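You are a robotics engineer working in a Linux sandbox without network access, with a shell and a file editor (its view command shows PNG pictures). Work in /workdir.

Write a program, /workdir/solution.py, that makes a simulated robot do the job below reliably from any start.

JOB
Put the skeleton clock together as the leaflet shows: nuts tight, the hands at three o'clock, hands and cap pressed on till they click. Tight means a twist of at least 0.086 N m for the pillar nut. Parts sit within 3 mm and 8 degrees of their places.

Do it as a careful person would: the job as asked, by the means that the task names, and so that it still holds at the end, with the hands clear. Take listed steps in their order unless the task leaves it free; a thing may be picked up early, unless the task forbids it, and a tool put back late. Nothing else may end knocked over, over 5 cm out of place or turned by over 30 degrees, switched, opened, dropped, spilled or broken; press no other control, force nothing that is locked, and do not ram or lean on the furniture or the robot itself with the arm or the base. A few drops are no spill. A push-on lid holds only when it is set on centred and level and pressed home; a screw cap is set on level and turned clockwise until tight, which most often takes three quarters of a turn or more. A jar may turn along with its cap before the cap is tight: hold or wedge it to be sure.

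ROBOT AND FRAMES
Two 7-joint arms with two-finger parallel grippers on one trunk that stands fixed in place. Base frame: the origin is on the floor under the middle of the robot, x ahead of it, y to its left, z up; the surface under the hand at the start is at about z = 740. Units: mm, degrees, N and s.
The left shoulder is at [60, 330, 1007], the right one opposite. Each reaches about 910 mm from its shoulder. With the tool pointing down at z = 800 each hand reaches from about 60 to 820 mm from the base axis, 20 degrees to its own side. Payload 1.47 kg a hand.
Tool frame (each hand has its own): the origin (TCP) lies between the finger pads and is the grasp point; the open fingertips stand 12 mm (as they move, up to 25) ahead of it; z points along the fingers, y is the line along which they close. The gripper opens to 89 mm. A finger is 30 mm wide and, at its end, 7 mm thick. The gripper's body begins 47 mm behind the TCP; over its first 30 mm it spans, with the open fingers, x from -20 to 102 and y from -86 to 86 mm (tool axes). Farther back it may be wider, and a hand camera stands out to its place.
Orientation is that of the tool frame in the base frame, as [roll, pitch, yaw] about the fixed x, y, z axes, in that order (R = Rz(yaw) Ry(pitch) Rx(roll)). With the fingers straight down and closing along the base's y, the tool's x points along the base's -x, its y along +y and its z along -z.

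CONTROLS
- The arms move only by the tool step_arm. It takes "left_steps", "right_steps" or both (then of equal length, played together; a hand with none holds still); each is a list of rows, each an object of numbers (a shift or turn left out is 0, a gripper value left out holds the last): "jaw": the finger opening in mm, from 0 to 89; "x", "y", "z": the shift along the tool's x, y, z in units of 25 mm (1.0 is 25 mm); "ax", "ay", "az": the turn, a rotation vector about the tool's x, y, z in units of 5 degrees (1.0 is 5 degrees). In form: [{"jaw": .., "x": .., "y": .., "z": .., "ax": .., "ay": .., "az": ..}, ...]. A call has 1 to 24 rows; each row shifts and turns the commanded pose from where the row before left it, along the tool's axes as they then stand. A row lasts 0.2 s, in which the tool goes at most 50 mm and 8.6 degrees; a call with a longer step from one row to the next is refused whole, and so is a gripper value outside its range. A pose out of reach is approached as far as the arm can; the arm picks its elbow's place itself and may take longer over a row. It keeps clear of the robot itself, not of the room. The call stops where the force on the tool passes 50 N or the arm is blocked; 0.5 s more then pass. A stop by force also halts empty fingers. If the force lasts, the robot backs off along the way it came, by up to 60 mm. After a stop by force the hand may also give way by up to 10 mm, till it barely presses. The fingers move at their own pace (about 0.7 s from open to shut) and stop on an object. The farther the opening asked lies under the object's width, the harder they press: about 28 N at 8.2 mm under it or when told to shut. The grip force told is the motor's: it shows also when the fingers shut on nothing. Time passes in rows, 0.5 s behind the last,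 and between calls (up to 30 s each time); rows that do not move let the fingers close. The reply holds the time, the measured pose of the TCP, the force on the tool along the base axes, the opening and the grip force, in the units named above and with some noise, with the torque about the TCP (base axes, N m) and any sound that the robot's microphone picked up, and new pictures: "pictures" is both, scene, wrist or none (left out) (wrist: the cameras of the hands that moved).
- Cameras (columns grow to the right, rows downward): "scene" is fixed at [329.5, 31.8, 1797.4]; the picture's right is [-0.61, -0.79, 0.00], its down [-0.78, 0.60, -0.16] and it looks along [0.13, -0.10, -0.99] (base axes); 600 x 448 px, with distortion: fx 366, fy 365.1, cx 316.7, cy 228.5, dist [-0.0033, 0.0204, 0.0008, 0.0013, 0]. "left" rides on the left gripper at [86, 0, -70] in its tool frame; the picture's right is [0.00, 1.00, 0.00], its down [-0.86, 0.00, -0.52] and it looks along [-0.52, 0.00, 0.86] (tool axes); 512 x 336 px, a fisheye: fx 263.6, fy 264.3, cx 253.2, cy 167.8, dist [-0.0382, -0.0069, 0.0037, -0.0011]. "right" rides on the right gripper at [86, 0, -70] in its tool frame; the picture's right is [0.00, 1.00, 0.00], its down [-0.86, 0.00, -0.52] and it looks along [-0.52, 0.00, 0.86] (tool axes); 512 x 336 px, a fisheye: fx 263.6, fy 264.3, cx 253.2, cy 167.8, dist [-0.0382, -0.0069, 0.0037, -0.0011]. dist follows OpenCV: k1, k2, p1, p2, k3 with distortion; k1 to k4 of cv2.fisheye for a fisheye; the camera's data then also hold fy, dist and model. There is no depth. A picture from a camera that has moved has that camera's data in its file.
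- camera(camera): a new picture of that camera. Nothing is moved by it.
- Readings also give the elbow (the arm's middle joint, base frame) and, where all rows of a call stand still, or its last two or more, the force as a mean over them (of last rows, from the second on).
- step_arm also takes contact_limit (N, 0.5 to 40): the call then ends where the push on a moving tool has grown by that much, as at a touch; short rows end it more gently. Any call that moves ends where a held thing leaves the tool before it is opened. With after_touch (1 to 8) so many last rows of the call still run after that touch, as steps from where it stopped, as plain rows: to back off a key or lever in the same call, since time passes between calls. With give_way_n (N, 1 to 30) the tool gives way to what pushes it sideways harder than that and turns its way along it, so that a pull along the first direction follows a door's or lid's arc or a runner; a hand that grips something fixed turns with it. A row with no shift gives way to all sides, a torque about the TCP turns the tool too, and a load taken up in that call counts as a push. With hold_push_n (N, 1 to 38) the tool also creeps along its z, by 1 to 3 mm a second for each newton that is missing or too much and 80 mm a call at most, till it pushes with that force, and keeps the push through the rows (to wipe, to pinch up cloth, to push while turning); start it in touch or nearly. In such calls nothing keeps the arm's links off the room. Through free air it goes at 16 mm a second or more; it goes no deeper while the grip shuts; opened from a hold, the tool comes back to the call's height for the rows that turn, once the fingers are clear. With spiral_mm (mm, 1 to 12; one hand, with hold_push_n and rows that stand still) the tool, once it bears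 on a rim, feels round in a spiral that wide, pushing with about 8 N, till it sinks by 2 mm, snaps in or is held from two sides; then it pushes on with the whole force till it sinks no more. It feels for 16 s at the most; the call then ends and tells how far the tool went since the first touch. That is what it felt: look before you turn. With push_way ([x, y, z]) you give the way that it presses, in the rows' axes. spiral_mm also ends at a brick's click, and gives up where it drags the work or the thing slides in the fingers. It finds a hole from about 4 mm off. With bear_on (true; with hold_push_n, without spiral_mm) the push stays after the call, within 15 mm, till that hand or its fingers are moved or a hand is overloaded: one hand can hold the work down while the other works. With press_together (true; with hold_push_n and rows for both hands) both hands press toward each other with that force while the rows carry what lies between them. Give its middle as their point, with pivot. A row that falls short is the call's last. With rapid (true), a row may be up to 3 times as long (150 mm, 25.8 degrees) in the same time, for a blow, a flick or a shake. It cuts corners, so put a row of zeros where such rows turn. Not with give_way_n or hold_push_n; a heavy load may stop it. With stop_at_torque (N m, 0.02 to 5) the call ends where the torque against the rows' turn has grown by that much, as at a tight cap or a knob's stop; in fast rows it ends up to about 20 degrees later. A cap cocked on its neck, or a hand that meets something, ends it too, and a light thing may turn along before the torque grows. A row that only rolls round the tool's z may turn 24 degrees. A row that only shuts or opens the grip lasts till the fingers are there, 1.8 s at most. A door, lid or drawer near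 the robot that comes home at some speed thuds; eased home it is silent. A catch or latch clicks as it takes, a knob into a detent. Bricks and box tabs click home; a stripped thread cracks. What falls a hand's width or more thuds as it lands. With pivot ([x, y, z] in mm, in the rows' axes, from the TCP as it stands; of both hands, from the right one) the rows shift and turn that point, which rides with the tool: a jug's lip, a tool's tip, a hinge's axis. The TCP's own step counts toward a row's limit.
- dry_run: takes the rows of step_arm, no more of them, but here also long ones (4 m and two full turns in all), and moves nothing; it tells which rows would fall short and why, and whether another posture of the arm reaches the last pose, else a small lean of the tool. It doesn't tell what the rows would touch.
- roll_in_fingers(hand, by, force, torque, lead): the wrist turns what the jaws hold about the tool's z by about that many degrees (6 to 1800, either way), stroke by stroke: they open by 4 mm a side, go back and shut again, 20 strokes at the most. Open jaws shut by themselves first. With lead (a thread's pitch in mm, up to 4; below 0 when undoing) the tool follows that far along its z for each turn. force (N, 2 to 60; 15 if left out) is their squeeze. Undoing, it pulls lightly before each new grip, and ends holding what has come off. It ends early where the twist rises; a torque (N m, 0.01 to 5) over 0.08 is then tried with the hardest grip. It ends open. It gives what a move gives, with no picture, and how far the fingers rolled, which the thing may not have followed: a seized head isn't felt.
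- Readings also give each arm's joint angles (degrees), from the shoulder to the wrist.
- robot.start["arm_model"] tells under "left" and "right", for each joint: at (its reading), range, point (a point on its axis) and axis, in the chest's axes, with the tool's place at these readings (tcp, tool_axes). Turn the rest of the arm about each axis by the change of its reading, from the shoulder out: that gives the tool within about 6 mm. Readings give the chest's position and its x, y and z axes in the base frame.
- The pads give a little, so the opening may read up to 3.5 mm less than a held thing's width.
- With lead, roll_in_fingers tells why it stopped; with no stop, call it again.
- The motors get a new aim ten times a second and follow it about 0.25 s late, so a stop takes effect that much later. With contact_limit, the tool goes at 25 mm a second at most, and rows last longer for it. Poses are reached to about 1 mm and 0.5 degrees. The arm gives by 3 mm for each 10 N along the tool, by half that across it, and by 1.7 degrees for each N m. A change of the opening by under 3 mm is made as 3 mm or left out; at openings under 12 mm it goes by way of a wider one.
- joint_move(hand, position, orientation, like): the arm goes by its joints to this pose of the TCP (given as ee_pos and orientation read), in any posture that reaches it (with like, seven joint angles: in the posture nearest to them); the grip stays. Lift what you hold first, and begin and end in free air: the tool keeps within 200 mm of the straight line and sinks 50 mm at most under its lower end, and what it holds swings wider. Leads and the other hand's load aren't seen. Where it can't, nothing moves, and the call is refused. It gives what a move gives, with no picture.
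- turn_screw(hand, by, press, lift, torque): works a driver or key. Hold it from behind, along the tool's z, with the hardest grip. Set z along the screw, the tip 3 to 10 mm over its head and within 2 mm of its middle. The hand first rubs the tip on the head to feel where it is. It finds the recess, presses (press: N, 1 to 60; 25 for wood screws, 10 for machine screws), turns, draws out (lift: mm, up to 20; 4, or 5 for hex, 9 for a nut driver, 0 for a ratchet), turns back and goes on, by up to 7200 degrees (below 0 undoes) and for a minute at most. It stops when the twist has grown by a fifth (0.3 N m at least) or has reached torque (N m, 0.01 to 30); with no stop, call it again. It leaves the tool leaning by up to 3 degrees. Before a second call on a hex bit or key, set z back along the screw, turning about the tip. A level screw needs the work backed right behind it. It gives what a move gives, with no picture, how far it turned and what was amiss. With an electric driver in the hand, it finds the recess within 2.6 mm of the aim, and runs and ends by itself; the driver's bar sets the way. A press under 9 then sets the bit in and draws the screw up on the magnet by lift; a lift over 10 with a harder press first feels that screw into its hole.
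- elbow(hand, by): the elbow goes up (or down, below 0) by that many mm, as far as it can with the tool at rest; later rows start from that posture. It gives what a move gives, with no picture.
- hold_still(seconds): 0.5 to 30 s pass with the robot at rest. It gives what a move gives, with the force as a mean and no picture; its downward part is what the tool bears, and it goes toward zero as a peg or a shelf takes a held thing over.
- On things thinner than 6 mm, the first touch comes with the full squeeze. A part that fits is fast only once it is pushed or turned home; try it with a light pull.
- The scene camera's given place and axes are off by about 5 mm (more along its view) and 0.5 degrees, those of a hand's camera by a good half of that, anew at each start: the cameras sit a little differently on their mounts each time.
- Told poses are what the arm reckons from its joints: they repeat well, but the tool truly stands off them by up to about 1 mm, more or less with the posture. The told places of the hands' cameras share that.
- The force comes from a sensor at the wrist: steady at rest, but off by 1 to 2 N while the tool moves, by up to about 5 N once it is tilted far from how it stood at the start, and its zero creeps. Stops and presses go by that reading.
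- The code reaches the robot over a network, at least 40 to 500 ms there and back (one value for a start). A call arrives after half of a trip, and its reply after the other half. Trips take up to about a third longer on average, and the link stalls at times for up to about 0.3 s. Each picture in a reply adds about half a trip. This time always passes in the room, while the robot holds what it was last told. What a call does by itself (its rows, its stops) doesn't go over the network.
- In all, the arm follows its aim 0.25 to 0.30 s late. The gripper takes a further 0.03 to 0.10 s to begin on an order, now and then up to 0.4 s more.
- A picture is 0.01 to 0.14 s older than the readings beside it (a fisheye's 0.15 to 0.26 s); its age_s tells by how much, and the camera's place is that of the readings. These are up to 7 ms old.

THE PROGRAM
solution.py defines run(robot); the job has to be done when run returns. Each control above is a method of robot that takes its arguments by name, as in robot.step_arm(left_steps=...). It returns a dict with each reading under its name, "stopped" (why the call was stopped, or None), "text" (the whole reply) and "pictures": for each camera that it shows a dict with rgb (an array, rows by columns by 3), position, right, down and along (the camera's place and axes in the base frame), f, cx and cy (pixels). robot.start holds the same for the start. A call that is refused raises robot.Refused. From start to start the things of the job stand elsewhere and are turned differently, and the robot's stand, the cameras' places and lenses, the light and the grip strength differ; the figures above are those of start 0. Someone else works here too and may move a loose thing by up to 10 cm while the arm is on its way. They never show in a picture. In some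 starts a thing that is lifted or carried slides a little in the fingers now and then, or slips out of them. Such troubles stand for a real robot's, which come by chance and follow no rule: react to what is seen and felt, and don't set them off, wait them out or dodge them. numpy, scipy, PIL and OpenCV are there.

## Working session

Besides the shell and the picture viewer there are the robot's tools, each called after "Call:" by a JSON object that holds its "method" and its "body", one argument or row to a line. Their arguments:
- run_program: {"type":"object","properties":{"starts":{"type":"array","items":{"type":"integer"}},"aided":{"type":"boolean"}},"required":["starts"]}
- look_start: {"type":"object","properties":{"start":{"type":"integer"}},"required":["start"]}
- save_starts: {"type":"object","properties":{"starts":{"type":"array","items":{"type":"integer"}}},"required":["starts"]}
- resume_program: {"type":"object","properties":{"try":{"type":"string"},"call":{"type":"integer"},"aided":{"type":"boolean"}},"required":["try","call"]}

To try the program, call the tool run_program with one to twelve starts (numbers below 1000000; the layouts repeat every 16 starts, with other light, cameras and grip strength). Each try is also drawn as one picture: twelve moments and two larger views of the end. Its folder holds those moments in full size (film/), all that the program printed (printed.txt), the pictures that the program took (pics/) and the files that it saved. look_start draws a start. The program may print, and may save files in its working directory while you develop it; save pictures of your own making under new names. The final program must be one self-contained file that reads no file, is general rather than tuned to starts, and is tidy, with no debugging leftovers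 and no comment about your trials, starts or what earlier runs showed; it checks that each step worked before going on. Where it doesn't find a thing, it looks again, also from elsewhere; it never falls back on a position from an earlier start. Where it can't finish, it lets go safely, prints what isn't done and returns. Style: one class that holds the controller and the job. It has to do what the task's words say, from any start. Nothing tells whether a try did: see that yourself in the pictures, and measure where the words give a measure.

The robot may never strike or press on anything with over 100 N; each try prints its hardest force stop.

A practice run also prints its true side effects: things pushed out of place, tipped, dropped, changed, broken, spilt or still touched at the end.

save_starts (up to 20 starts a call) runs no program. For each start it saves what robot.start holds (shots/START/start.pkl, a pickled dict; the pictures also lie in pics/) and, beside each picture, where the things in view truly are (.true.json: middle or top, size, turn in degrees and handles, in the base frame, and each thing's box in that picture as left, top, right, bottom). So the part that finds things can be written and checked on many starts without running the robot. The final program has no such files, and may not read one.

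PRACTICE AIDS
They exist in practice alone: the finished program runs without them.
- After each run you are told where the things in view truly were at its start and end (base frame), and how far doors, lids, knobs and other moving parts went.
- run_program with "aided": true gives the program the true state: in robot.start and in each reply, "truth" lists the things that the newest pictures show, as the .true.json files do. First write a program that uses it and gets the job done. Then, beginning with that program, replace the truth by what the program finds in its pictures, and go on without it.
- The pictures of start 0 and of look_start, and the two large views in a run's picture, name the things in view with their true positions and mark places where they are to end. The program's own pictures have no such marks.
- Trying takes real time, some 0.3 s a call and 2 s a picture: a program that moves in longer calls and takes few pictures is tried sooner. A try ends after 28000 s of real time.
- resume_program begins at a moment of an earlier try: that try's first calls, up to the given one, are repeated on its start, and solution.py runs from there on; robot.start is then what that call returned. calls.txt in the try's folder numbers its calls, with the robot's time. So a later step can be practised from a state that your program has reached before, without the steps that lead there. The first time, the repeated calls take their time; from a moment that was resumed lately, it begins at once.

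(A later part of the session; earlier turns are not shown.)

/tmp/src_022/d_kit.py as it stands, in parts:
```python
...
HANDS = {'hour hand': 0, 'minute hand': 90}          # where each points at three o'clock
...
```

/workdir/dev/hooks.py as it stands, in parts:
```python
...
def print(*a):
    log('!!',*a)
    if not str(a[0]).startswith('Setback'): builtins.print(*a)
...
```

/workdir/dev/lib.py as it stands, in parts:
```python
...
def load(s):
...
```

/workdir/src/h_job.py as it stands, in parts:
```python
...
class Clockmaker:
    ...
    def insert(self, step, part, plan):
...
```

```bash
cd /workdir; cat src/a_geom.py src/b_arm.py src/c_shapes.py; cat dev/lib.py
```

```text
import contextlib
import functools
import itertools
import math
from types import SimpleNamespace as Record

import cv2
import numpy as np
from scipy.spatial import cKDTree
from scipy.spatial.transform import Rotation

X, Y, Z = np.eye(3)


# ---------------------------------------------------------------- frames (4 x 4, mm)

def frame(at=(0, 0, 0), axes=np.eye(3)):
    pose = np.eye(4)
    pose[:3, :3], pose[:3, 3] = axes, at
    return pose


def shift(x=0., y=0., z=0.):
    return frame((x, y, z))


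def turn(axis, degrees):
    return frame(axes=cv2.Rodrigues(np.asarray(axis, float) * math.radians(degrees))[0])


def inverse(pose):
    return frame(-pose[:3, 3] @ pose[:3, :3], pose[:3, :3].T)


def carry(pose, points):
    return np.asarray(points, float) @ pose[:3, :3].T + pose[:3, 3]


def rotvec(axes):
    return Rotation.from_matrix(axes).as_rotvec()


def nudged(pose, twist):
    """The pose shifted, and turned about its own origin, along the outer axes."""
    return frame(pose[:3, 3] + twist[:3], cv2.Rodrigues(np.array(twist[3:], float))[0] @ pose[:3, :3])


def twist_between(start, pose):
    return np.r_[pose[:3, 3] - start[:3, 3], rotvec(pose[:3, :3] @ start[:3, :3].T)]


def gap(one, other):
    """Distance in mm and angle in degrees between two poses."""
    cosine = (np.trace(one[:3, :3].T @ other[:3, :3]) - 1) / 2
    return np.linalg.norm(one[:3, 3] - other[:3, 3]), math.degrees(math.acos(np.clip(cosine, -1, 1)))


def unit(vector):
    return vector / (np.linalg.norm(vector, axis=-1, keepdims=True) + 1e-12)


def heading(vector):
    return math.degrees(math.atan2(vector[1], vector[0]))


def tilt_of(pose):
    return math.degrees(math.acos(np.clip(pose[2, 2], -1, 1)))


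def upright(pose):
    """The pose, stood up by the shortest turn."""
    return nudged(pose, np.r_[0, 0, 0, unit(np.cross(pose[:3, 2], Z)) * math.radians(tilt_of(pose))])


def wrap(degrees):
    return (degrees + 180) % 360 - 180


def polar(radius, degrees):
    return radius * math.cos(math.radians(degrees)), radius * math.sin(math.radians(degrees))


# ---------------------------------------------------------------- arms and hands

SIDE = {'left': 1, 'right': -1}
SHOULDER = {hand: np.array([60., 330. * side, 1007.]) for hand, side in SIDE.items()}
ARM_LENGTH, WRIST_BACK, WRIST_ASIDE = 649., 247., 76.
HOME_JOINTS = [0., -45., 0., 148., 0., 77., 0.]
ROLL_LIMIT = 150.
BERTH, BERTH_RADIUS = np.array([340., 330.]), 200.          # where the idle left hand waits, and the room it needs
TRUNK_FRONT = 225.          # the wrist stays ahead of this
CAMERA_AT, CAMERA_PITCH = np.array([86., 0., -70.]), 31.2
WIDE_OPEN = 89.

# Boxes round the hand's rigid body in the tool frame: low corner, high corner.
HAND_BODY = np.array([[[-26, -52, -75], [38, 52, -47]],        # palm
                      [[-62, -52, -150], [40, 52, -75]],       # drive
                      [[70, -19, -104], [113, 19, -57]],       # camera
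                      [[35, -12, -132], [85, 12, -90]],        # its bracket
                      [[-46, -46, -205], [46, 46, -150]],      # flange
                      [[-62, -62, -300], [62, 62, -205]]], float)


def downward(at, yaw, lean=(0., 0., 0.)):
    """A tool pose: fingers down, camera toward the heading `yaw`, then leant by a rotation vector."""
    cos, sin = polar(1, yaw)
    return nudged(frame(at, [[cos, sin, 0], [sin, -cos, 0], [0, 0, -1]]), np.r_[0, 0, 0, lean])


def bearing(hand, tool):
    return heading(tool[:3, 3] - WRIST_BACK * tool[:3, 2] - SHOULDER[hand])


def coordinates(hand, tool):
    """Place, lean and yaw of a tool pose, the yaw counted so that it never wraps within the wrist's range."""
    lean = unit(np.cross(-Z, tool[:3, 2])) * math.acos(np.clip(-tool[2, 2], -1, 1))
    yaw, ahead = heading(nudged(tool, np.r_[0, 0, 0, -lean])[:, 0]), bearing(hand, tool)
    return np.r_[tool[:3, 3], lean, ahead + wrap(yaw - ahead)]


def roll_of(hand, tool):
    return coordinates(hand, tool)[6] - bearing(hand, tool)


def spare_reach(hand, tool):
    """By how many mm the arm could go further at this pose, or at each of a stack of poses."""
    tcp, along = tool[..., :3, 3], tool[..., :3, 2]
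    wrist = tcp - WRIST_BACK * along
    back = SHOULDER[hand] - wrist
    stretch = np.hypot((back * along).sum(-1), np.linalg.norm(np.cross(back, along), axis=-1) - WRIST_ASIDE)
    apart = [np.linalg.norm(point[..., :2] - BERTH * (1, -SIDE[hand]), axis=-1) for point in (tcp, wrist)]
    return np.min([ARM_LENGTH - stretch, stretch - 150, np.min(apart, 0) - BERTH_RADIUS, wrist[..., 0] - TRUNK_FRONT], 0)


def reachable(hand, tool, spare=6.):
    return spare_reach(hand, tool) > spare and abs(roll_of(hand, tool)) < ROLL_LIMIT


def drawn_in(hand, tool, spare=10.):
    """The pose, brought level toward the shoulder until it is in reach."""
    inward = unit((SHOULDER[hand] - tool[:3, 3]) * (1, 1, 0))
    for _ in range(100):
        if spare_reach(hand, tool) > spare or np.linalg.norm((SHOULDER[hand] - tool[:3, 3])[:2]) < 450:
            break
        tool = shift(*2 * inward) @ tool
    return tool


def between(hand, start, goal, step=45., swing=8., descent=14.):
    """Poses from start (left out) to goal, at most `step` mm, `swing` degrees and `descent` mm downward apart."""
    first, last = coordinates(hand, start), coordinates(hand, goal)
    change = last - first
    angle = math.hypot(math.degrees(np.linalg.norm(change[3:6])), change[6])
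    count = math.ceil(max(1, np.linalg.norm(change[:3]) / step, angle / swing, -change[2] / descent))
    return [downward(c[:3], c[6], c[3:6]) for c in first + np.outer(np.arange(1, count + 1) / count, change)]


def filled_in(start, poses):
    """The poses, with more put in wherever two lie farther apart than one row may go."""
    for pose in poses:
        count = math.ceil(max(1, *np.divide(gap(start, pose), (48, 8.4))))
        yield from (nudged(start, twist_between(start, pose) * index / count) for index in range(1, count))
        yield pose
        start = pose


def rows_through(start, poses):
    rows = []
    for pose in poses:
        step = inverse(start) @ pose
        values = np.r_[step[:3, 3] / 25, np.degrees(rotvec(step[:3, :3])) / 5]
        rows.append(dict(zip(('x', 'y', 'z', 'ax', 'ay', 'az'), values.tolist())))
        start = pose
    return rows


def tip_at(jaw):
    """How far the fingertips stand ahead of the TCP at this opening."""
    return math.sqrt(55 ** 2 - (jaw / 2 - 9) ** 2) - 30.6


@functools.lru_cache(64)
def hand_boxes(jaw):
    """Boxes round the fingers at this opening, then those round the hand's body."""
    tip, pad = tip_at(jaw), jaw / 2
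    finger = np.array([[[-15.5, pad, tip - 13], [15.5, pad + 7.5, tip]],
                       [[-16, pad, tip - 38], [16, pad + 12, tip - 13]],
                       [[-20, pad - 1, tip - 55], [20, pad + 20, tip - 38]],
                       [[-20, 7, -50], [20, pad + 36, tip - 46]]])
    return np.concatenate([finger, np.sort(finger * (1, -1, 1), axis=1), HAND_BODY])


def corners(boxes):
    return np.stack([np.c_[boxes[:, i, 0], boxes[:, j, 1], boxes[:, k, 2]]
                     for i in (0, 1) for j in (0, 1) for k in (0, 1)], 1).reshape(-1, 3)


def box_distance(boxes, points):
    """Least distance from the points to the boxes; below zero if one lies inside."""
    if not len(points):
        return np.inf
    excess = np.abs(points[:, None] - boxes.mean(1)) - (boxes[:, 1] - boxes[:, 0]) / 2
    return (np.linalg.norm(np.maximum(excess, 0), axis=2) + np.minimum(excess.max(2), 0)).min()


def behind_boxes(boxes, points, eye):
    """Which points are hidden from the eye by one of the boxes."""
    times = (boxes[None] - points[:, None, None]) / (eye - points + 1e-9)[:, None, None]
    enter, leave = times.min(2).max(2), times.max(2).min(2)
    return ((enter < leave) & (leave > .005) & (enter < 1)).any(1)


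# ---------------------------------------------------------------- shapes

def disc(radius, low, high, at=(0, 0), hole=0., edges='top foot side'):
    """An upright cylinder or ring; `edges` names those that show in pictures."""
    return Record(start=at, end=at, radii=(radius, radius), low=low, high=high, hole=hole, edges=edges)


def bar(start, end, radius, low, high, end_radius=None, edges='top foot'):
    """A flat bar with upright flanks and square ends, `radius` being half its width."""
    return Record(start=start, end=end, radii=(radius, end_radius or radius), low=low, high=high, hole=0.,
                  edges=edges)


def ring_of(radius, spacing):
    """Evenly spread directions round a circle, and the arc that each stands for."""
    count = max(8, round(2 * math.pi * radius / spacing))
    angles = (np.arange(count) + .5) * 2 * math.pi / count
    return np.c_[np.cos(angles), np.sin(angles), np.zeros(count)], 2 * math.pi * radius / count


def spread(low, high, spacing):
    count = max(1, round((high - low) / spacing))
    return low + (np.arange(count) + .5) * (high - low) / count, (high - low) / count


def flanks(solid, spacing):
    """The solid's ground plan as pieces: points, outward normals, length per point, whether it is the hole."""
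    start, end = np.r_[solid.start, 0.], np.r_[solid.end, 0.]
    if np.array_equal(start, end):
        for radius, sign in ((solid.radii[0], 1), (solid.hole, -1)):
            if radius:
                outward, each = ring_of(radius, spacing)
                yield start + radius * outward, sign * outward, each, sign < 0
        return
    near, far = np.outer(solid.radii, np.cross(Z, unit(end - start)))
    ring = [start - near, end - far, end + far, start + near]
    for first, last in zip(ring, ring[1:] + ring[:1]):
        along, each = spread(0, np.linalg.norm(last - first), spacing)
        way = unit(last - first)
        yield first + np.outer(along, way), np.tile(np.cross(way, Z), (len(along), 1)), each, False


def shape_of(solids, spacing=2.5, tumbles=True):
    """Samples a union of solids: `rims` and `sides` for finding it in pictures, `cloud` for keeping clear.

    A shape that tumbles also gets the rims that show only from the side or from below."""
    shape = Record(**{key: np.array([getattr(solid, key) for solid in solids], float)
                      for key in ('start', 'end', 'radii', 'low', 'high', 'hole')})
    shape.axis, shape.length = unit(shape.end - shape.start), np.linalg.norm(shape.end - shape.start, axis=1)
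    rims, sides, cloud = [], [np.zeros((0, 5))], []
    for solid in solids:
        for points, normals, each, inner in flanks(solid, spacing):
            for name, height, up in (('top', solid.high, 1), ('foot', solid.low, -1)):
                plain = name in solid.edges or (inner and up > 0)
                if solid.edges and (plain or tumbles):
                    rims.append(np.c_[points + height * Z, normals, np.tile((up, each, plain), (len(points), 1))])
        if 'side' in solid.edges and solid.high - solid.low > 4:
            heights, each = spread(solid.low, solid.high, spacing)
            sides.append([(*solid.start, height, solid.radii[0], each) for height in heights])
        heights = np.linspace(solid.low, solid.high, 2 + int((solid.high - solid.low) / 9))
        cloud += [points + height * Z for points, *_ in flanks(solid, 4) for height in heights]
    rims, cloud = np.vstack(rims), np.vstack(cloud)
    beside = rims[:, :3] + .4 * rims[:, 3:6] - .3 * rims[:, 6:7] * Z
    above = rims[:, :3] + .4 * rims[:, 6:7] * Z + .1 * rims[:, 3:6]
    shape.rims = rims[(distance_to(shape, beside) > 0) & (distance_to(shape, above) > 0)]
    shape.solids, shape.sides, shape.cloud = solids, np.vstack(sides), cloud
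    shape.middle = (cloud.min(0) + cloud.max(0)) / 2
    shape.extent = np.linalg.norm(cloud - shape.middle, axis=1).max()
    return shape


def joined(shape, other, at):
    """One shape out of two, the other one standing at the given place."""
    moved = [Record(**{**vars(solid), 'start': np.add(solid.start, at[:2]), 'end': np.add(solid.end, at[:2]),
                       'low': solid.low + at[2], 'high': solid.high + at[2]}) for solid in other.solids]
    return shape_of(shape.solids + moved, 4, False)


def off_wall(shape, points):
    """Per point and solid: how far the point lies, in plan, outside the solid's outer wall."""
    offset = points - shape.start
    along = (offset * shape.axis).sum(-1)
    across = np.linalg.norm(offset - along[..., None] * shape.axis, axis=-1)
    share = np.clip(along / (shape.length + 1e-9), 0, 1)
    across -= shape.radii[:, 0] + share * (shape.radii[:, 1] - shape.radii[:, 0])
    return np.where(shape.length > 0, np.maximum(across, np.maximum(-along, along - shape.length)), across)


def off_plan(shape, points):
    plan = points[:, None, :2]
    in_hole = np.where(shape.hole > 0, shape.hole - np.linalg.norm(plan - shape.start, axis=-1), -np.inf)
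    return np.maximum(off_wall(shape, plan), in_hole)


def distance_to(shape, points):
    """Distance from each point to the shape; below zero inside."""
    plan, level = off_plan(shape, points), np.maximum(shape.low - points[:, 2:], points[:, 2:] - shape.high)
    return (np.hypot(np.maximum(plan, 0), np.maximum(level, 0)) + np.minimum(np.maximum(plan, level), 0)).min(1)


def behind_shape(shape, points, eye, margin=-.25):
    """Which points the shape, grown by the margin, hides from the eye (all in the shape's frame)."""
    ray = eye - points + 1e-9
    times = [(height - points[:, 2:]) / ray[:, 2:] for height in (shape.low - margin, shape.high + margin)]
    enter, leave = np.maximum(np.minimum(*times), 0), np.minimum(np.maximum(*times), 1)
    origin, way = points[:, None, :2], ray[:, None, :2]
    nearest = (((shape.start + shape.end) / 2 - origin) * way).sum(-1) / (way * way).sum(-1)
    outside = off_wall(shape, origin + way * np.clip(nearest, enter, leave)[..., None])
    farthest = np.maximum(*(np.linalg.norm(origin + way * time[..., None] - shape.start, axis=-1)
                            for time in (enter, leave)))
    return ((enter < leave) & (outside < margin) & (farthest > shape.hole - margin)).any(1)


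def outline(shape, eyes):
    """The shape's edges from each of the eyes (in its frame): points, tangents, and lengths that are 0 if hidden."""
    rims, sides, eyes = shape.rims, shape.sides, eyes[:, None]
    sight = eyes - rims[:, :3]
    flank, face = (sight * rims[:, 3:6]).sum(2) > 0, sight[..., 2] * rims[:, 6] > 0
    facing = (flank | face) & ((rims[:, 8] > 0) | (unit(sight)[..., 2] < .5))
    sight = (eyes - sides[:, :3]) * (1, 1, 0)
    cosine = np.minimum(sides[:, 3:4] / (np.linalg.norm(sight, axis=2, keepdims=True) + 1e-9), 1)
    toward, across = cosine * unit(sight), np.sqrt(1 - cosine ** 2) * unit(sight)[..., [1, 0, 2]] * (-1, 1, 0)
    points = np.hstack([rims[:, :3] + 0 * eyes] + [sides[:, :3] + sides[:, 3:4] * (toward + s * across) for s in (1, -1)])
    tangents = np.vstack([np.cross(Z, rims[:, 3:6]), np.tile(Z, (2 * len(sides), 1))])
    lengths = np.hstack([rims[:, 7] * facing] + [sides[:, 4] * (cosine[..., 0] < 1)] * 2)
    shown = lengths > 0
    lengths[shown] *= ~behind_shape(shape, points[shown], np.broadcast_to(eyes, points.shape)[shown])
    return points, tangents, lengths
import glob,pickle,sys,time,json
sys.path.insert(0,'/workdir/dev')
for f in sorted(glob.glob('/workdir/src/[a-g]_*.py')): exec(compile(open(f).read(),f,'exec'))
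from mont import mont
np.set_printoptions(precision=2,suppress=True,linewidth=170)
def oldviews(path,tag=None,hand=None):
    out=[]
    for p in pickle.load(open(path,'rb')):
        if p['hand']=='scene' or (tag and p['tag']!=tag) or (hand and p['hand']!=hand): continue
        v=view_from(p,frame(p['tcp'],p['R']),p['jaw'],np.eye(4)); v.p=p; v.hand=p['hand']; out.append(v)
    return out
def overlay(v,items,sc=3,pad=8,others=(),crop=True):
    im=cv2.resize(v.p['rgb'][...,::-1],None,fx=sc,fy=sc,interpolation=cv2.INTER_CUBIC);U=[]
    for shape,pose in items:
        P,u,n,L=expected_edges(v,shape,pose,others)
        if not len(u): continue
        off,w=nearest_edges(v,u,n,1);U.append(u)
        for a,ww in zip((u+.5)*sc-.5,w): cv2.circle(im,tuple(a.round().astype(int)),1 if sc>2 else 0,(0,255,0) if ww>.3 else (0,0,255),-1)
    if crop and U:
        u=np.vstack(U);lo=np.maximum((u.min(0)-pad)*sc,0).astype(int);hi=((u.max(0)+pad)*sc).astype(int);im=im[lo[1]:hi[1],lo[0]:hi[0]]
    return im[::-1,::-1].copy()
def fitto(im,w,h):
    s=min(w/im.shape[1],h/im.shape[0]);return cv2.resize(im,None,fx=s,fy=s,interpolation=cv2.INTER_AREA if s<1 else cv2.INTER_CUBIC)
def true_pose(t):
    sh=CLOCK if t['name']=='clock back' else SHAPES[t['name']]
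    R=turn(Z,t['yaw']);p=np.array(t['centre'])-R[:3,:3]@sh.middle
    if not t['tilt']: p[2]=t['foot_top_z'][0]
    return frame(p,R[:3,:3])
STARTS=[0,1,4,5,6,7,8,9,10,12,13,15]
def load(s):
    A=oldviews(f'/workdir/runs/010_start{s}/shots.pkl');T={}
    for h in SIDE:
        V=[v for v in A if v.hand==h and v.p['tag']=='clock'];t=[t for v in V for t in v.p['truth'] if t['name']=='clock back'][0]
        pose,m=calibrate([Record(shape=CLOCK,pose=true_pose(t))],V,np.eye(4),(6,4,3,2,2,1.4,1.4,1,1))
        W=[v for v in A if v.hand==h and v.p['tag'] in('clock','survey') and np.linalg.norm(v.told[:3,3]-pose[0][:3,3])<360];pose,m=calibrate([Record(shape=CLOCK,pose=true_pose(t))],W,m,(2,1.4,1,1))
        for v in A:
            if v.hand==h: v.pose=v.told@m
    for v in A:
        v.tag=v.p['tag']
        for t in v.p['truth']: T[(t['name'],)+tuple(np.round(np.array(t['centre'])/1))]=t
    L=[]
    for t in T.values():
        if not any(u['name']==t['name'] and np.linalg.norm(np.subtract(u['centre'],t['centre']))<5 for u in L): L.append(t)
    return A,L
def cached(s):
    import os
    f=f'/tmp/c{s}.pkl'
    if not os.path.exists(f):
        A,L=load(s)
        for v in A: v.image=None
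        pickle.dump((A,L),open(f,'wb'))
    A,L=pickle.load(open(f,'rb'))
    for v in A: v.image=contrast_of(v.p['rgb'])
    return A,L
def crop(v,c,half,n=150):
    c=np.array(c,float);d=unit(c-v.pose[:3,3]);u=unit(np.cross(d,X));w=np.cross(d,u);a=np.linspace(-half,half,n)
    return cv2.remap(v.p['rgb'][...,::-1],project(v,c+a[None,:,None]*u+a[:,None,None]*w).astype(np.float32),None,cv2.INTER_CUBIC)
def shots(run):
    out=[];f=open(f'/workdir/runs/{run}/shots.pkl','rb')
    while True:
        try: p=pickle.load(f)
        except EOFError: return out
        out.append(p)
def V(p):
    p=dict(p);p['rgb']=cv2.imdecode(p['png'],1)
    v=view_from(p,frame(p['tcp'],p['R']),p['jaw'],p['mount']);v.p=p;v.hand=p['hand'];v.call=p['call'];return v
def views_at(run,a,b): return [V(p) for p in shots(run) if a<=p['call']<=b]
def world(run,call):
    f=open(f'/workdir/runs/{run}/states.pkl','rb');best=None
    while True:
        try: c,d=pickle.load(f)
        except EOFError: break
        if c<=call: best=d
    w=Record(**best);S={**SHAPES,'peg board':PEG_BOARD,'rack':RACK,'leaflet':LEAFLET,'clock':CLOCK}
    w.things=[w.clock,*w.fixtures.values(),*w.parts]
    for p in w.things+w.barred: p.shape=S[p.name]
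    for st in STEPS[:len(STEPS)-len(w.steps_left)]: w.clock.shape=joined(w.clock.shape,SHAPES[st.name],st.seat[:3,3])
    return w
def ps(T): return f"{T[:3,3].round(1)} y{heading(T[:,0] if tilt_of(T)<9 else T[:,2]):.1f} t{tilt_of(T):.1f}"
```

```bash
cd /workdir; sed -n '/RESULT GAVE UP minute hand table  .c768/,/RESULT stood small/p' runs/023_start38/log.txt | grep -v "joints \|lookout" | cut -c1-210 | grep -v "^     [a-gi-ln-z]" | head -90; grep -B8 -A3 "was blocked" runs/023_start35/log.txt | cut -c1-260
```

```text
!! RESULT GAVE UP minute hand table  [c768 t1579 cpu311] [{'name': 'minute hand', 'centre': [202.0, 97.0, 49.0], 'size': [13.0, 81.0, 9.0], 'yaw': 25.0, 'tilt': 90, 'foot_top_z': [39.0, 60.0]}]
  recover [c768 t1579 cpu311] [ 310.1 -329.8 1000.2] y-0.2 t179.9 88.8 J[0, -47, 0, 149, 0, 77, 0] side 1 ez 1246 ['stops so far: 2, the hardest at 72 N']
== hour hand [c771 t1584 cpu311]
  examine hour hand [554.9 108.6 740.1] y-130.5 t0.0 s0.38 (err [-4.  3. -2.] y-126.0 t90)
   -> right hour hand [556.3 108.4 740. ] y-131.8 t0.0 s0.37 (err [-3.  3. -2.] y-126.0 t90) [c778 t1599 cpu313] J[-3, 60, 65, 86, -57, 63, -51] side -148 ez 1132
  grasp hour hand right w 13.4 jaw 29.4 tilt 0 roll -8 cost 2.9
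    grasp c781 [-0.2  0.8  0. ] [0.  0.  1.1] s0.32 L235
!! Setback: the fingers did not get hold of the hour hand
== hour hand [c786 t1617 cpu315]
  examine hour hand [556.1 109.2 740. ] y-130.7 t0.0 s0.37 (err [ 5. -4. -2.] y-146.0 t90)
   -> right hour hand [553.8 113.4 745.6] y-55.9 t88.4 s0.35 (err [ 1.  0. -1.] y-146.0 t90) [c793 t1630 cpu317] J[-8, 58, 65, 95, -61, 54, -47] side -161 ez 1145
  grasp hour hand left w 8.6 jaw 24.6 tilt 14 roll -116 cost 33.6
    grasp c797 [-1.1  0.4 -0. ] [ 0.   0.  -0.1] s0.78 L263
   held 9.2 [-0.5 -0.3  0.4] [0.7 0.3 0.4]
  place [428.6 201.8 746.5] y59.9 t90.0 tool tilt 0 roll -11
== hour hand [c807 t1667 cpu318]
  examine hour hand [428.8 201.4 746.5] y59.9 t90.1 s0.30 (err [-3.  1.  5.] y-29.0 t90)
   -> left hour hand [430.9 201.1 746. ] y60.6 t92.1 s0.35 (err [-0.  1. -1.] y-29.0 t90) [c813 t1678 cpu319] J[17, 0, 3, 143, -5, 37, 85] side 1 ez 1300
  grasp hour hand left w 13.4 jaw 29.4 tilt 44 roll -122 cost 17.8
    grasp c815 [-0.9 -0.9 -0. ] [-0.   0.   0.3] s0.65 L280
!! Setback: the fingers did not get hold of the hour hand
== hour hand [c820 t1696 cpu320]
  changes c771/c825 [([458.0, 179.0], 0.625), ([854.0, 43.0], 0.374), ([854.0, 185.0], 0.373), ([872.0, -85.0], 0.326), ([948.0, -361.0], 0.319), ([552.0, 107.0], 0.313)]
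  traced [] [c850 t1757 cpu323] [([446.0, 185.0, 744.0], 0)]
stock [c894 t1824 cpu336] 
     hour wheel [472.1  51.1 738.7] y0.9 t0.1 s0.76 (err [ 1.  1. -1.] y-57.0 t0) 
     minute hand [428.2 196.1 739.8] y-118.7 t0.0 s0.56 (err [253.  80. 696.] y27.0 t90) 
     hour hand [900.1 353.7 748.6] y-2.0 t59.3 s0.36 (err [459. 148.   4.] y-28.0 t0) 
     missing []
  examine hour hand [900.1 353.7 748.6] y-2.0 t59.3 s0.36 (err [459. 148.   4.] y-28.0 t0)
   -> left hour hand [901.6 318.  746. ] y-0.0 t67.5 s0.32 (err [459. 154.   4.] y-28.0 t0) [c900 t1849 cpu338] J[-2, 61, 2, 60, -9, 28, 88] side 7 ez 1104
!! Setback: there is no way to grip the hour hand
== hour hand [c902 t1856 cpu338]
  changes c771/c905 [([457.0, 179.0], 0.626), ([553.0, 107.0], 0.312), ([961.0, 631.0], 0.194), ([927.0, 527.0], 0.159), ([935.0, 551.0], 0.156), ([945.0, 577.0], 0.154)]
!! Setback: the arm fell short of its goal
== hour hand [c912 t1878 cpu338]
!! Setback: the arm fell short of its goal
== hour hand [c913 t1882 cpu338]
  changes c771/c918 [([457.0, 179.0], 0.616), ([857.0, 29.0], 0.406), ([873.0, -93.0], 0.391), ([871.0, 321.0], 0.374), ([865.0, -45.0], 0.364), ([865.0, 275.0], 0.357)]
  traced [] [c946 t1952 cpu341] [([446.0, 185.0, 744.0], 0)]
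stock [c988 t2008 cpu352] 
     hour wheel [471.9  50.7 738.8] y1.0 t0.1 s0.77 (err [ 1.  1. -1.] y-57.0 t0) 
     minute hand [428.3 195.7 739.8] y-118.4 t0.0 s0.54 (err [247.  75. 696.] y26.0 t90) 
     hour hand [ 851.1 -128.   748.7] y179.8 t108.9 s0.34 (err [ 402. -293.    1.] y-28.0 t0) 
     missing []
  examine hour hand [ 851.1 -128.   748.7] y179.8 t108.9 s0.34 (err [ 402. -293.    1.] y-28.0 t0)
   -> right None [c994 t2030 cpu357] J[7, 59, 13, 62, -11, 36, -77] side -23 ez 1115
stock [c1036 t2100 cpu371] 
     hour wheel [472.1  50.8 738.8] y-1.5 t0.2 s0.78 (err [ 1.  1. -1.] y-57.0 t0) 
     minute hand [428.4 195.9 739.7] y-118.4 t0.0 s0.46 (err [247.  75. 696.] y26.0 t90) 
     hour hand [900. -53. 752.] y0.6 t67.8 s0.41 (err [ 460. -218.    5.] y-28.0 t0) 
     missing []
  examine hour hand [900. -53. 752.] y0.6 t67.8 s0.41 (err [ 460. -218.    5.] y-28.0 t0)
   -> left hour hand [900.6 -19.8 753.3] y-178.9 t109.7 s0.25 (err [ 453. -225.    2.] y-28.0 t0) [c1042 t2127 cpu372] J[7, 76, 40, 46, -55, 27, -58] side 53 ez 1039
!! Setback: there is no way to grip the hour hand
!! RESULT GAVE UP hour hand table  [c1044 t2138 cpu372] [{'name': 'hour hand', 'centre': [446.0, 185.0, 744.0], 'size': [55.0, 13.0, 9.0], 'yaw': -28.0, 'tilt': 0, 'foot_top_z': [740.0, 749.0]}]
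  recover [c1044 t2138 cpu372] [ 310.  -330.4  999.8] y0.1 t179.9 88.8 J[1, -47, 0, 149, 0, 77, 0] side -2 ez 1246 ['stops so far: 2, the hardest at 72 N']
== pillar nut [c1047 t2143 cpu372]
  examine pillar nut [675.6 -76.  747.2] y-1.0 t0.1 s0.78 (err [ 2.  0. -0.] y-33.0 t0)
   -> right pillar nut [674.8 -75.4 746.7] y-0.9 t0.1 s0.75 (err [ 1.  1. -1.] y-33.0 t0) [c1053 t2156 cpu373] J[-11, 63, 59, 69, -50, 74, -59] side -108 ez 1117
  grasp pillar nut right w 20.0 jaw 36.0 tilt 0 roll -22 cost 2.1
    grasp c1055 [ 0.4 -0.7 -0. ] [-0.  -0.   0.4] s0.81 L133
   held 19.3 [ 0.4 -1.3 -0.6] [-0.6 -0.2  1.4]
  place [398.1  -4.7 740. ] y28.4 t0.1 tool tilt 0 roll -14
    heard thud
  DROP pillar nut table [398.4  -4.5 881.5] y35.7 t150.4
== pillar nut [c1062 t2179 cpu376]
  changes c1047/c1067 [([848.0, 133.0], 0.846), ([864.0, 299.0], 0.833), ([856.0, 243.0], 0.802), ([872.0, 345.0], 0.725), ([574.0, 93.0], 0.69), ([848.0, 57.0], 0.631)]
  traced ['pillar nut [ 677.5 -198.6  739.4] y-1.1 t0.0 s0.85 (err [ 2. -1. -1.] y-26.0 t0)', 'pillar nut [705.1  21.4 747.3] y0.2 t0.1 s0.79 (err [ 1.  0. -0.] y-1.0 t0)', 'pillar nut [886.4 341.5 750.9] y-0.6
  examine pillar nut [ 677.5 -198.6  739.4] y-1.1 t0.0 s0.85 (err [ 2. -1. -1.] y-26.0 t0)
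   -> right pillar nut [ 677.1 -198.4  738.9] y-1.2 t0.0 s0.74 (err [ 1. -0. -2.] y-26.0 t0) [c1102 t2259 cpu380] J[34, 43, -29, 85, 19, 56, 70] side 61 ez 1190
  grasp pillar nut right w 20.0 jaw 36.0 tilt 0 roll 5 cost 2.0
    grasp c1104 [ 0.6 -0.  -0.1] [-0.  0. -0.] s0.83 L175
   held 19.6 [ 0.4 -0.9 -0.3] [-0.7 -0.3  1.4]
  place [523.1 -29.7 740. ] y11.9 t0.2 tool tilt 0 roll -3
== pillar nut [c1114 t2284 cpu381]
  examine pillar nut [523.5 -29.4 740. ] y11.8 t0.0 s0.30 (err [ 1.  1. -0.] y-10.0 t0)
   -> right pillar nut [523.  -29.5 739.4] y-42.2 t0.0 s0.72 (err [ 1.  0. -1.] y-10.0 t0) [c1120 t2295 cpu382] J[23, 26, 10, 108, -2, 46, -80] side -17 ez 1249
!! RESULT stood pillar nut table 158 [0, 90, 0]
== centre cap [c1123 t2302 cpu382]
  examine centre cap [447.3 -57.4 739.2] y0.1 t0.0 s0.62 (err [ 1.  1. -2.] y-49.0 t0)
   -> right centre cap [447.2 -57.8 738.9] y-0.0 t0.0 s0.60 (err [ 1.  0. -2.] y-49.0 t0) [c1129 t2315 cpu383] J[22, 13, 13, 127, 0, 40, -82] side -13 ez 1281
  grasp centre cap right w 13.6 jaw 29.6 tilt 0 roll 5 cost 3.7
    grasp c1131 [ 0.5  0.2 -0. ] [-0.  0.  0.] s0.61 L105
   held 14.0 [ 1.1 -0.3 -0.1] [-0.4  0.1  1.3]
  place [398.2 120.4 740. ] y19.9 t0.2 tool tilt 0 roll 7
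  place [398.2 120.4 740. ] y19.9 t0.2 tool tilt 0 roll 7
  NO DROP
== centre cap [c1141 t2340 cpu386]
  examine centre cap [399.1 119.8 740. ] y19.7 t0.0 s0.30 (err [ 1.  1. -1.] y-29.0 t0)
   held 13.3 [-0.2 -0.2 -1. ] [0.1 0.  0.1]
  place [412.8 -11.4 740.1] y-59.8 t0.2 tool tilt 0 roll 14
    heard thud
  DROP hour hand table [412.9 -11.6 927. ] y-59.5 t144.5
== hour hand [c530 t1119 cpu119]
    joints relax [c531 t1120 cpu119] J[-83, 18, 123, 147, -12, 10, 36] side 76 ez 1295
    lookout [c537 t1129 cpu120] J[-2, -19, 36, 119, -7, 51, 38] side -61 ez 1298
  changes c515/c537 [([934.0, 532.0], 0.411), ([492.0, 14.0], 0.377), ([900.0, 420.0], 0.331), ([886.0, 366.0], 0.326), ([870.0, 294.0], 0.322), ([546.0, -102.0], 0.319)]
    stop [c540 t1140 cpu120] stopped in row 11 (left hand): the arm was blocked; the commanded pose is now the measured one [-0.9 -1.2  3.2]
!! Setback: stopped in row 11 (left hand): the arm was blocked; the commanded pose is now the measured one
  recover [c540 t1140 cpu120] [881.1 520.3 809.5] y13.6 t135.2 88.9 J[-27, 72, 23, 54, -49, 16, 37] side 50 ez 1053 ["left joints allow a turn about the tool's z of: [220.0, -190.0]", 'the left forearm leant on something, up to 18 N', 'stops so far: 1', 'stopp
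== hour hand [c540 t1140 cpu120]
    lookout [c543 t1147 cpu120] J[-12, -22, 44, 119, -1, 50, 33] side -83 ez 1292
  changes c515/c543 [([494.0, 12.0], 0.361), ([546.0, -102.0], 0.328), ([562.0, -72.0], 0.232), ([924.0, -356.0], 0.189), ([894.0, -256.0], 0.189), ([886.0, -222.0], 0.177)]
```

View /workdir/runs/023_start38/film.png

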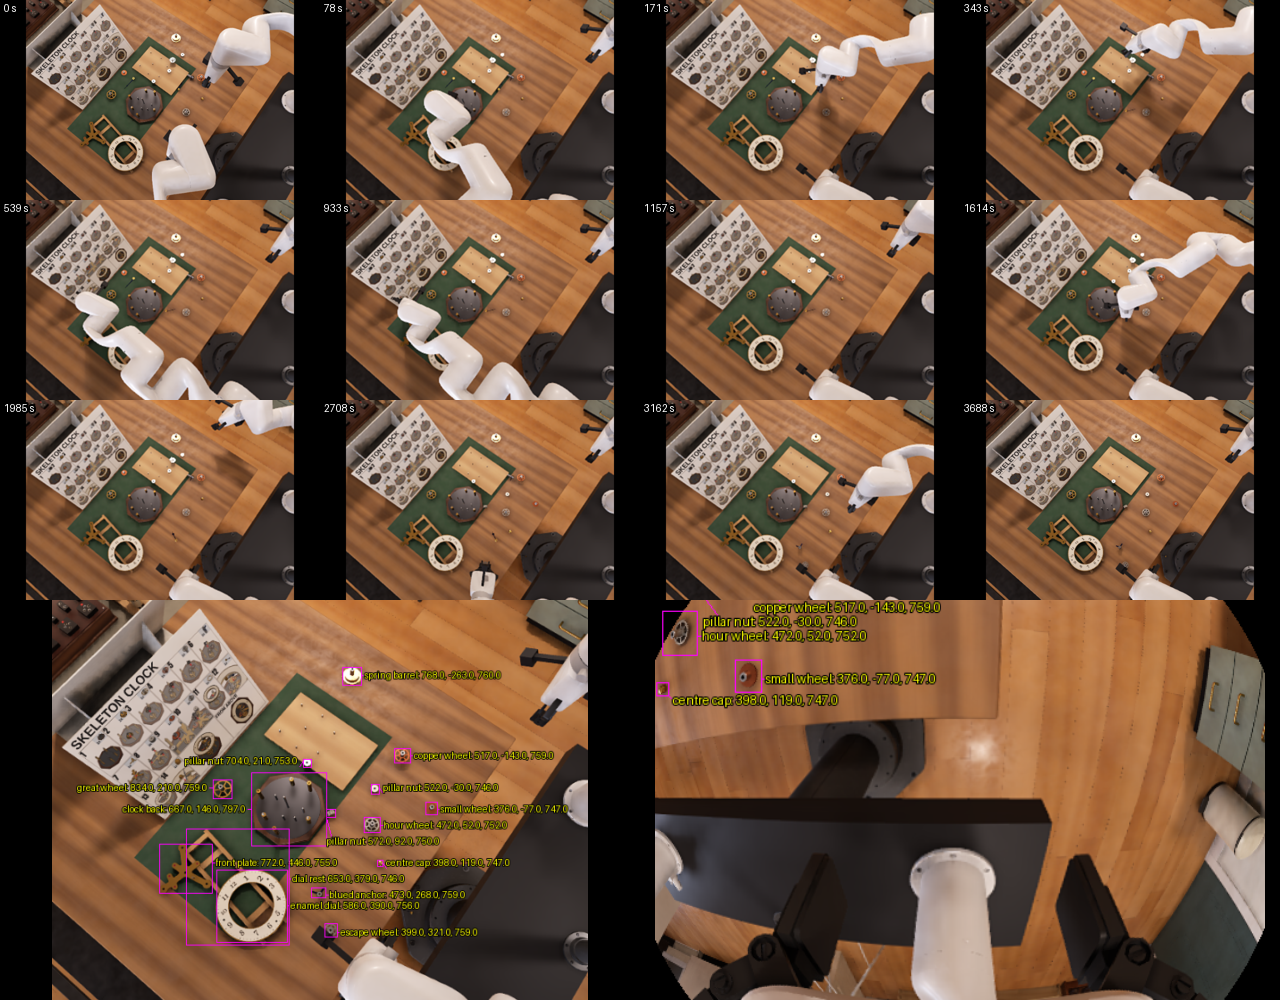

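```bash
cd /workdir; cat dev/cases.py; grep -c "no way to grip" runs/019*/log.txt runs/022*/log.txt | grep -v ":0"; ls -la /tmp/cases.pkl
```

```text
# collects close looks (3 views) at parts with truth -> /tmp/cases.pkl
from lib import *
import os,re
out=[]
for d in sorted(glob.glob('/workdir/runs/0[12]*_start*')):
    run=os.path.basename(d)
    if int(run[:3])<19 or not os.path.exists(d+'/shots.pkl'): continue
    S=shots(run);L=open(d+'/log.txt').read().split('\n')
    st=[];f=open(d+'/states.pkl','rb')
    while True:
        try: st.append(pickle.load(f)[0])
        except EOFError: break
    name=None;seen=set()
    for l in L:
        m=re.match(r'  examine ([a-z ]+) \[',l)
        if m: name=m[1];ex=l
        m=re.match(r'   -> .*\[c(\d+) ',l)
        if m and name:
            c=int(m[1]);c0=max([x for x in st if x<c],default=None)
            P=[p for p in S if c0<p['call']<=c and p['tag']=='look_round']
            if len(P)<2 or not P[0]['truth']: continue
            T=[t for p in P for t in p['truth'] if t['name']==name]
            if not T: continue
            v=[V(p) for p in P]
            A=sum(np.eye(3)-np.outer(x.pose[:3,2],x.pose[:3,2]) for x in v);b=sum((np.eye(3)-np.outer(x.pose[:3,2],x.pose[:3,2]))@x.pose[:3,3] for x in v)
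            aim=np.linalg.solve(A+1e-6*np.eye(3),b)
            t=min(T,key=lambda t:np.linalg.norm(aim-t['centre']))
            key=(name,tuple(np.round(np.array(t['centre'])/3)),t['tilt']//5)
            if np.linalg.norm((aim-t['centre'])[:2])<70:
                out.append(dict(run=run,c0=c0,c=c,name=name,t=t,P=P,aim=aim,again=key in seen,res=l));seen.add(key)
pickle.dump(out,open('/tmp/cases.pkl','wb'))
print(len(out),sum(c['t']['tilt']>5 for c in out),sum(c['t']['tilt']>5 and not c['again'] for c in out))
for c in out:
    if c['t']['tilt']>5 and not c['again']: print(c['run'],c['c'],c['name'],c['t']['centre'],c['t']['tilt'],'|',re.sub(r'\[c\d+.*','',c['res'])[6:].replace(c['name'],''))
runs/022_start27/log.txt:9
runs/022_start31/log.txt:9
-rw-r--r-- 1 agent agent 341133232 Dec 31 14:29 /tmp/cases.pkl
```

```bash
cd /workdir/dev; export OMP_NUM_THREADS=1; python cases.py | grep "hand\|^[0-9]* [0-9]"; cat > /tmp/t7.py <<'E'
import sys,os; os.chdir('/workdir/dev'); sys.path.insert(0,'.')
from lib import *
exec(open('/workdir/src/h_job.py').read())
import re
C=[c for c in pickle.load(open('/tmp/cases.pkl','rb')) if c['name'] in HANDS and 'None' not in c['res']]
pickle.dump(C,open('/tmp/hands.pkl','wb'));print(len(C))
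E
python /tmp/t7.py
```

```text
556 130 97
022_start38 713 hour hand [575.0, -47.0, 746.0] 90 | right  [579.4 -26.2 745.7] y-174.0 t88.1 s0.33 (err [ 2. -0.  2.] y-86.0 t90) 
022_start38 728 hour hand [567.0, -52.0, 742.0] 170 | right  [562.  -32.1 739.8] y-76.0 t0.0 s0.50 (err [-0. -0.  2.] y-76.0 t170) 
022_start38 741 hour hand [567.0, -52.0, 742.0] 169 | left  [561.4 -31.2 739.8] y-75.6 t0.1 s0.46 (err [-0.  1.  2.] y-75.0 t169) 
022_start38 772 hour hand [474.0, 70.0, 742.0] 169 | right  [479.4  90.5 739.9] y-104.5 t0.1 s0.52 (err [0. 0. 2.] y-105.0 t169) 
022_start38 803 hour hand [403.0, 72.0, 742.0] 169 | left  [389.   87.6 739.9] y-47.2 t0.0 s0.51 (err [0. 0. 2.] y-48.0 t169) 
022_start38 869 hour hand [450.0, 145.0, 742.0] 169 | left  [434.6 159.9 739.9] y-44.5 t0.0 s0.48 (err [-1.  0.  2.] y-45.0 t169) 
023_start33 729 minute hand [866.0, -454.0, 744.0] 90 | right  [ 832.8 -453.8  745.7] y-83.9 t92.1 s0.44 (err [ 1. -0. -0.] y-174.0 t90) 
023_start35 560 hour hand [494.0, 26.0, 746.0] 90 | left  [492.5   4.9 746. ] y6.0 t92.3 s0.45 (err [ 1. -0. -1.] y96.0 t90) 
023_start35 616 minute hand [464.0, 131.0, 741.0] 174 | left  [495.8 140.1 748.1] y-73.5 t174.9 s0.52 (err [-0. -0.  0.] y-74.0 t174) 
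023_start35 636 minute hand [355.0, 113.0, 741.0] 174 | left None 
023_start38 81 hour hand [575.0, -47.0, 746.0] 90 | right  [576.2 -26.4 740. ] y-80.8 t0.0 s0.34 (err [ 5.  0. -2.] y-86.0 t90) 
023_start38 124 hour hand [545.0, 90.0, 746.0] 90 | right  [554.8 109.9 746. ] y-36.7 t91.9 s0.37 (err [ 1.  1. -1.] y-126.0 t90) 
023_start38 793 hour hand [538.0, 98.0, 746.0] 90 | right  [553.8 113.4 745.6] y-55.9 t88.4 s0.35 (err [ 1.  0. -1.] y-146.0 t90) 
023_start38 813 hour hand [451.0, 194.0, 746.0] 90 | left  [430.9 201.1 746. ] y60.6 t92.1 s0.35 (err [-0.  1. -1.] y-29.0 t90) 
023_start42 919 hour hand [357.0, 270.0, 742.0] 170 | left  [340.1 259.1 748.5] y-150.8 t170.0 s0.51 (err [-1. -0. -1.] y34.0 t170) 
023_start42 940 hour hand [334.0, 263.0, 746.0] 90 | left  [326.4 282.9 745.8] y-145.6 t88.6 s0.43 (err [ 0.  0. -1.] y-56.0 t90) 
81
```

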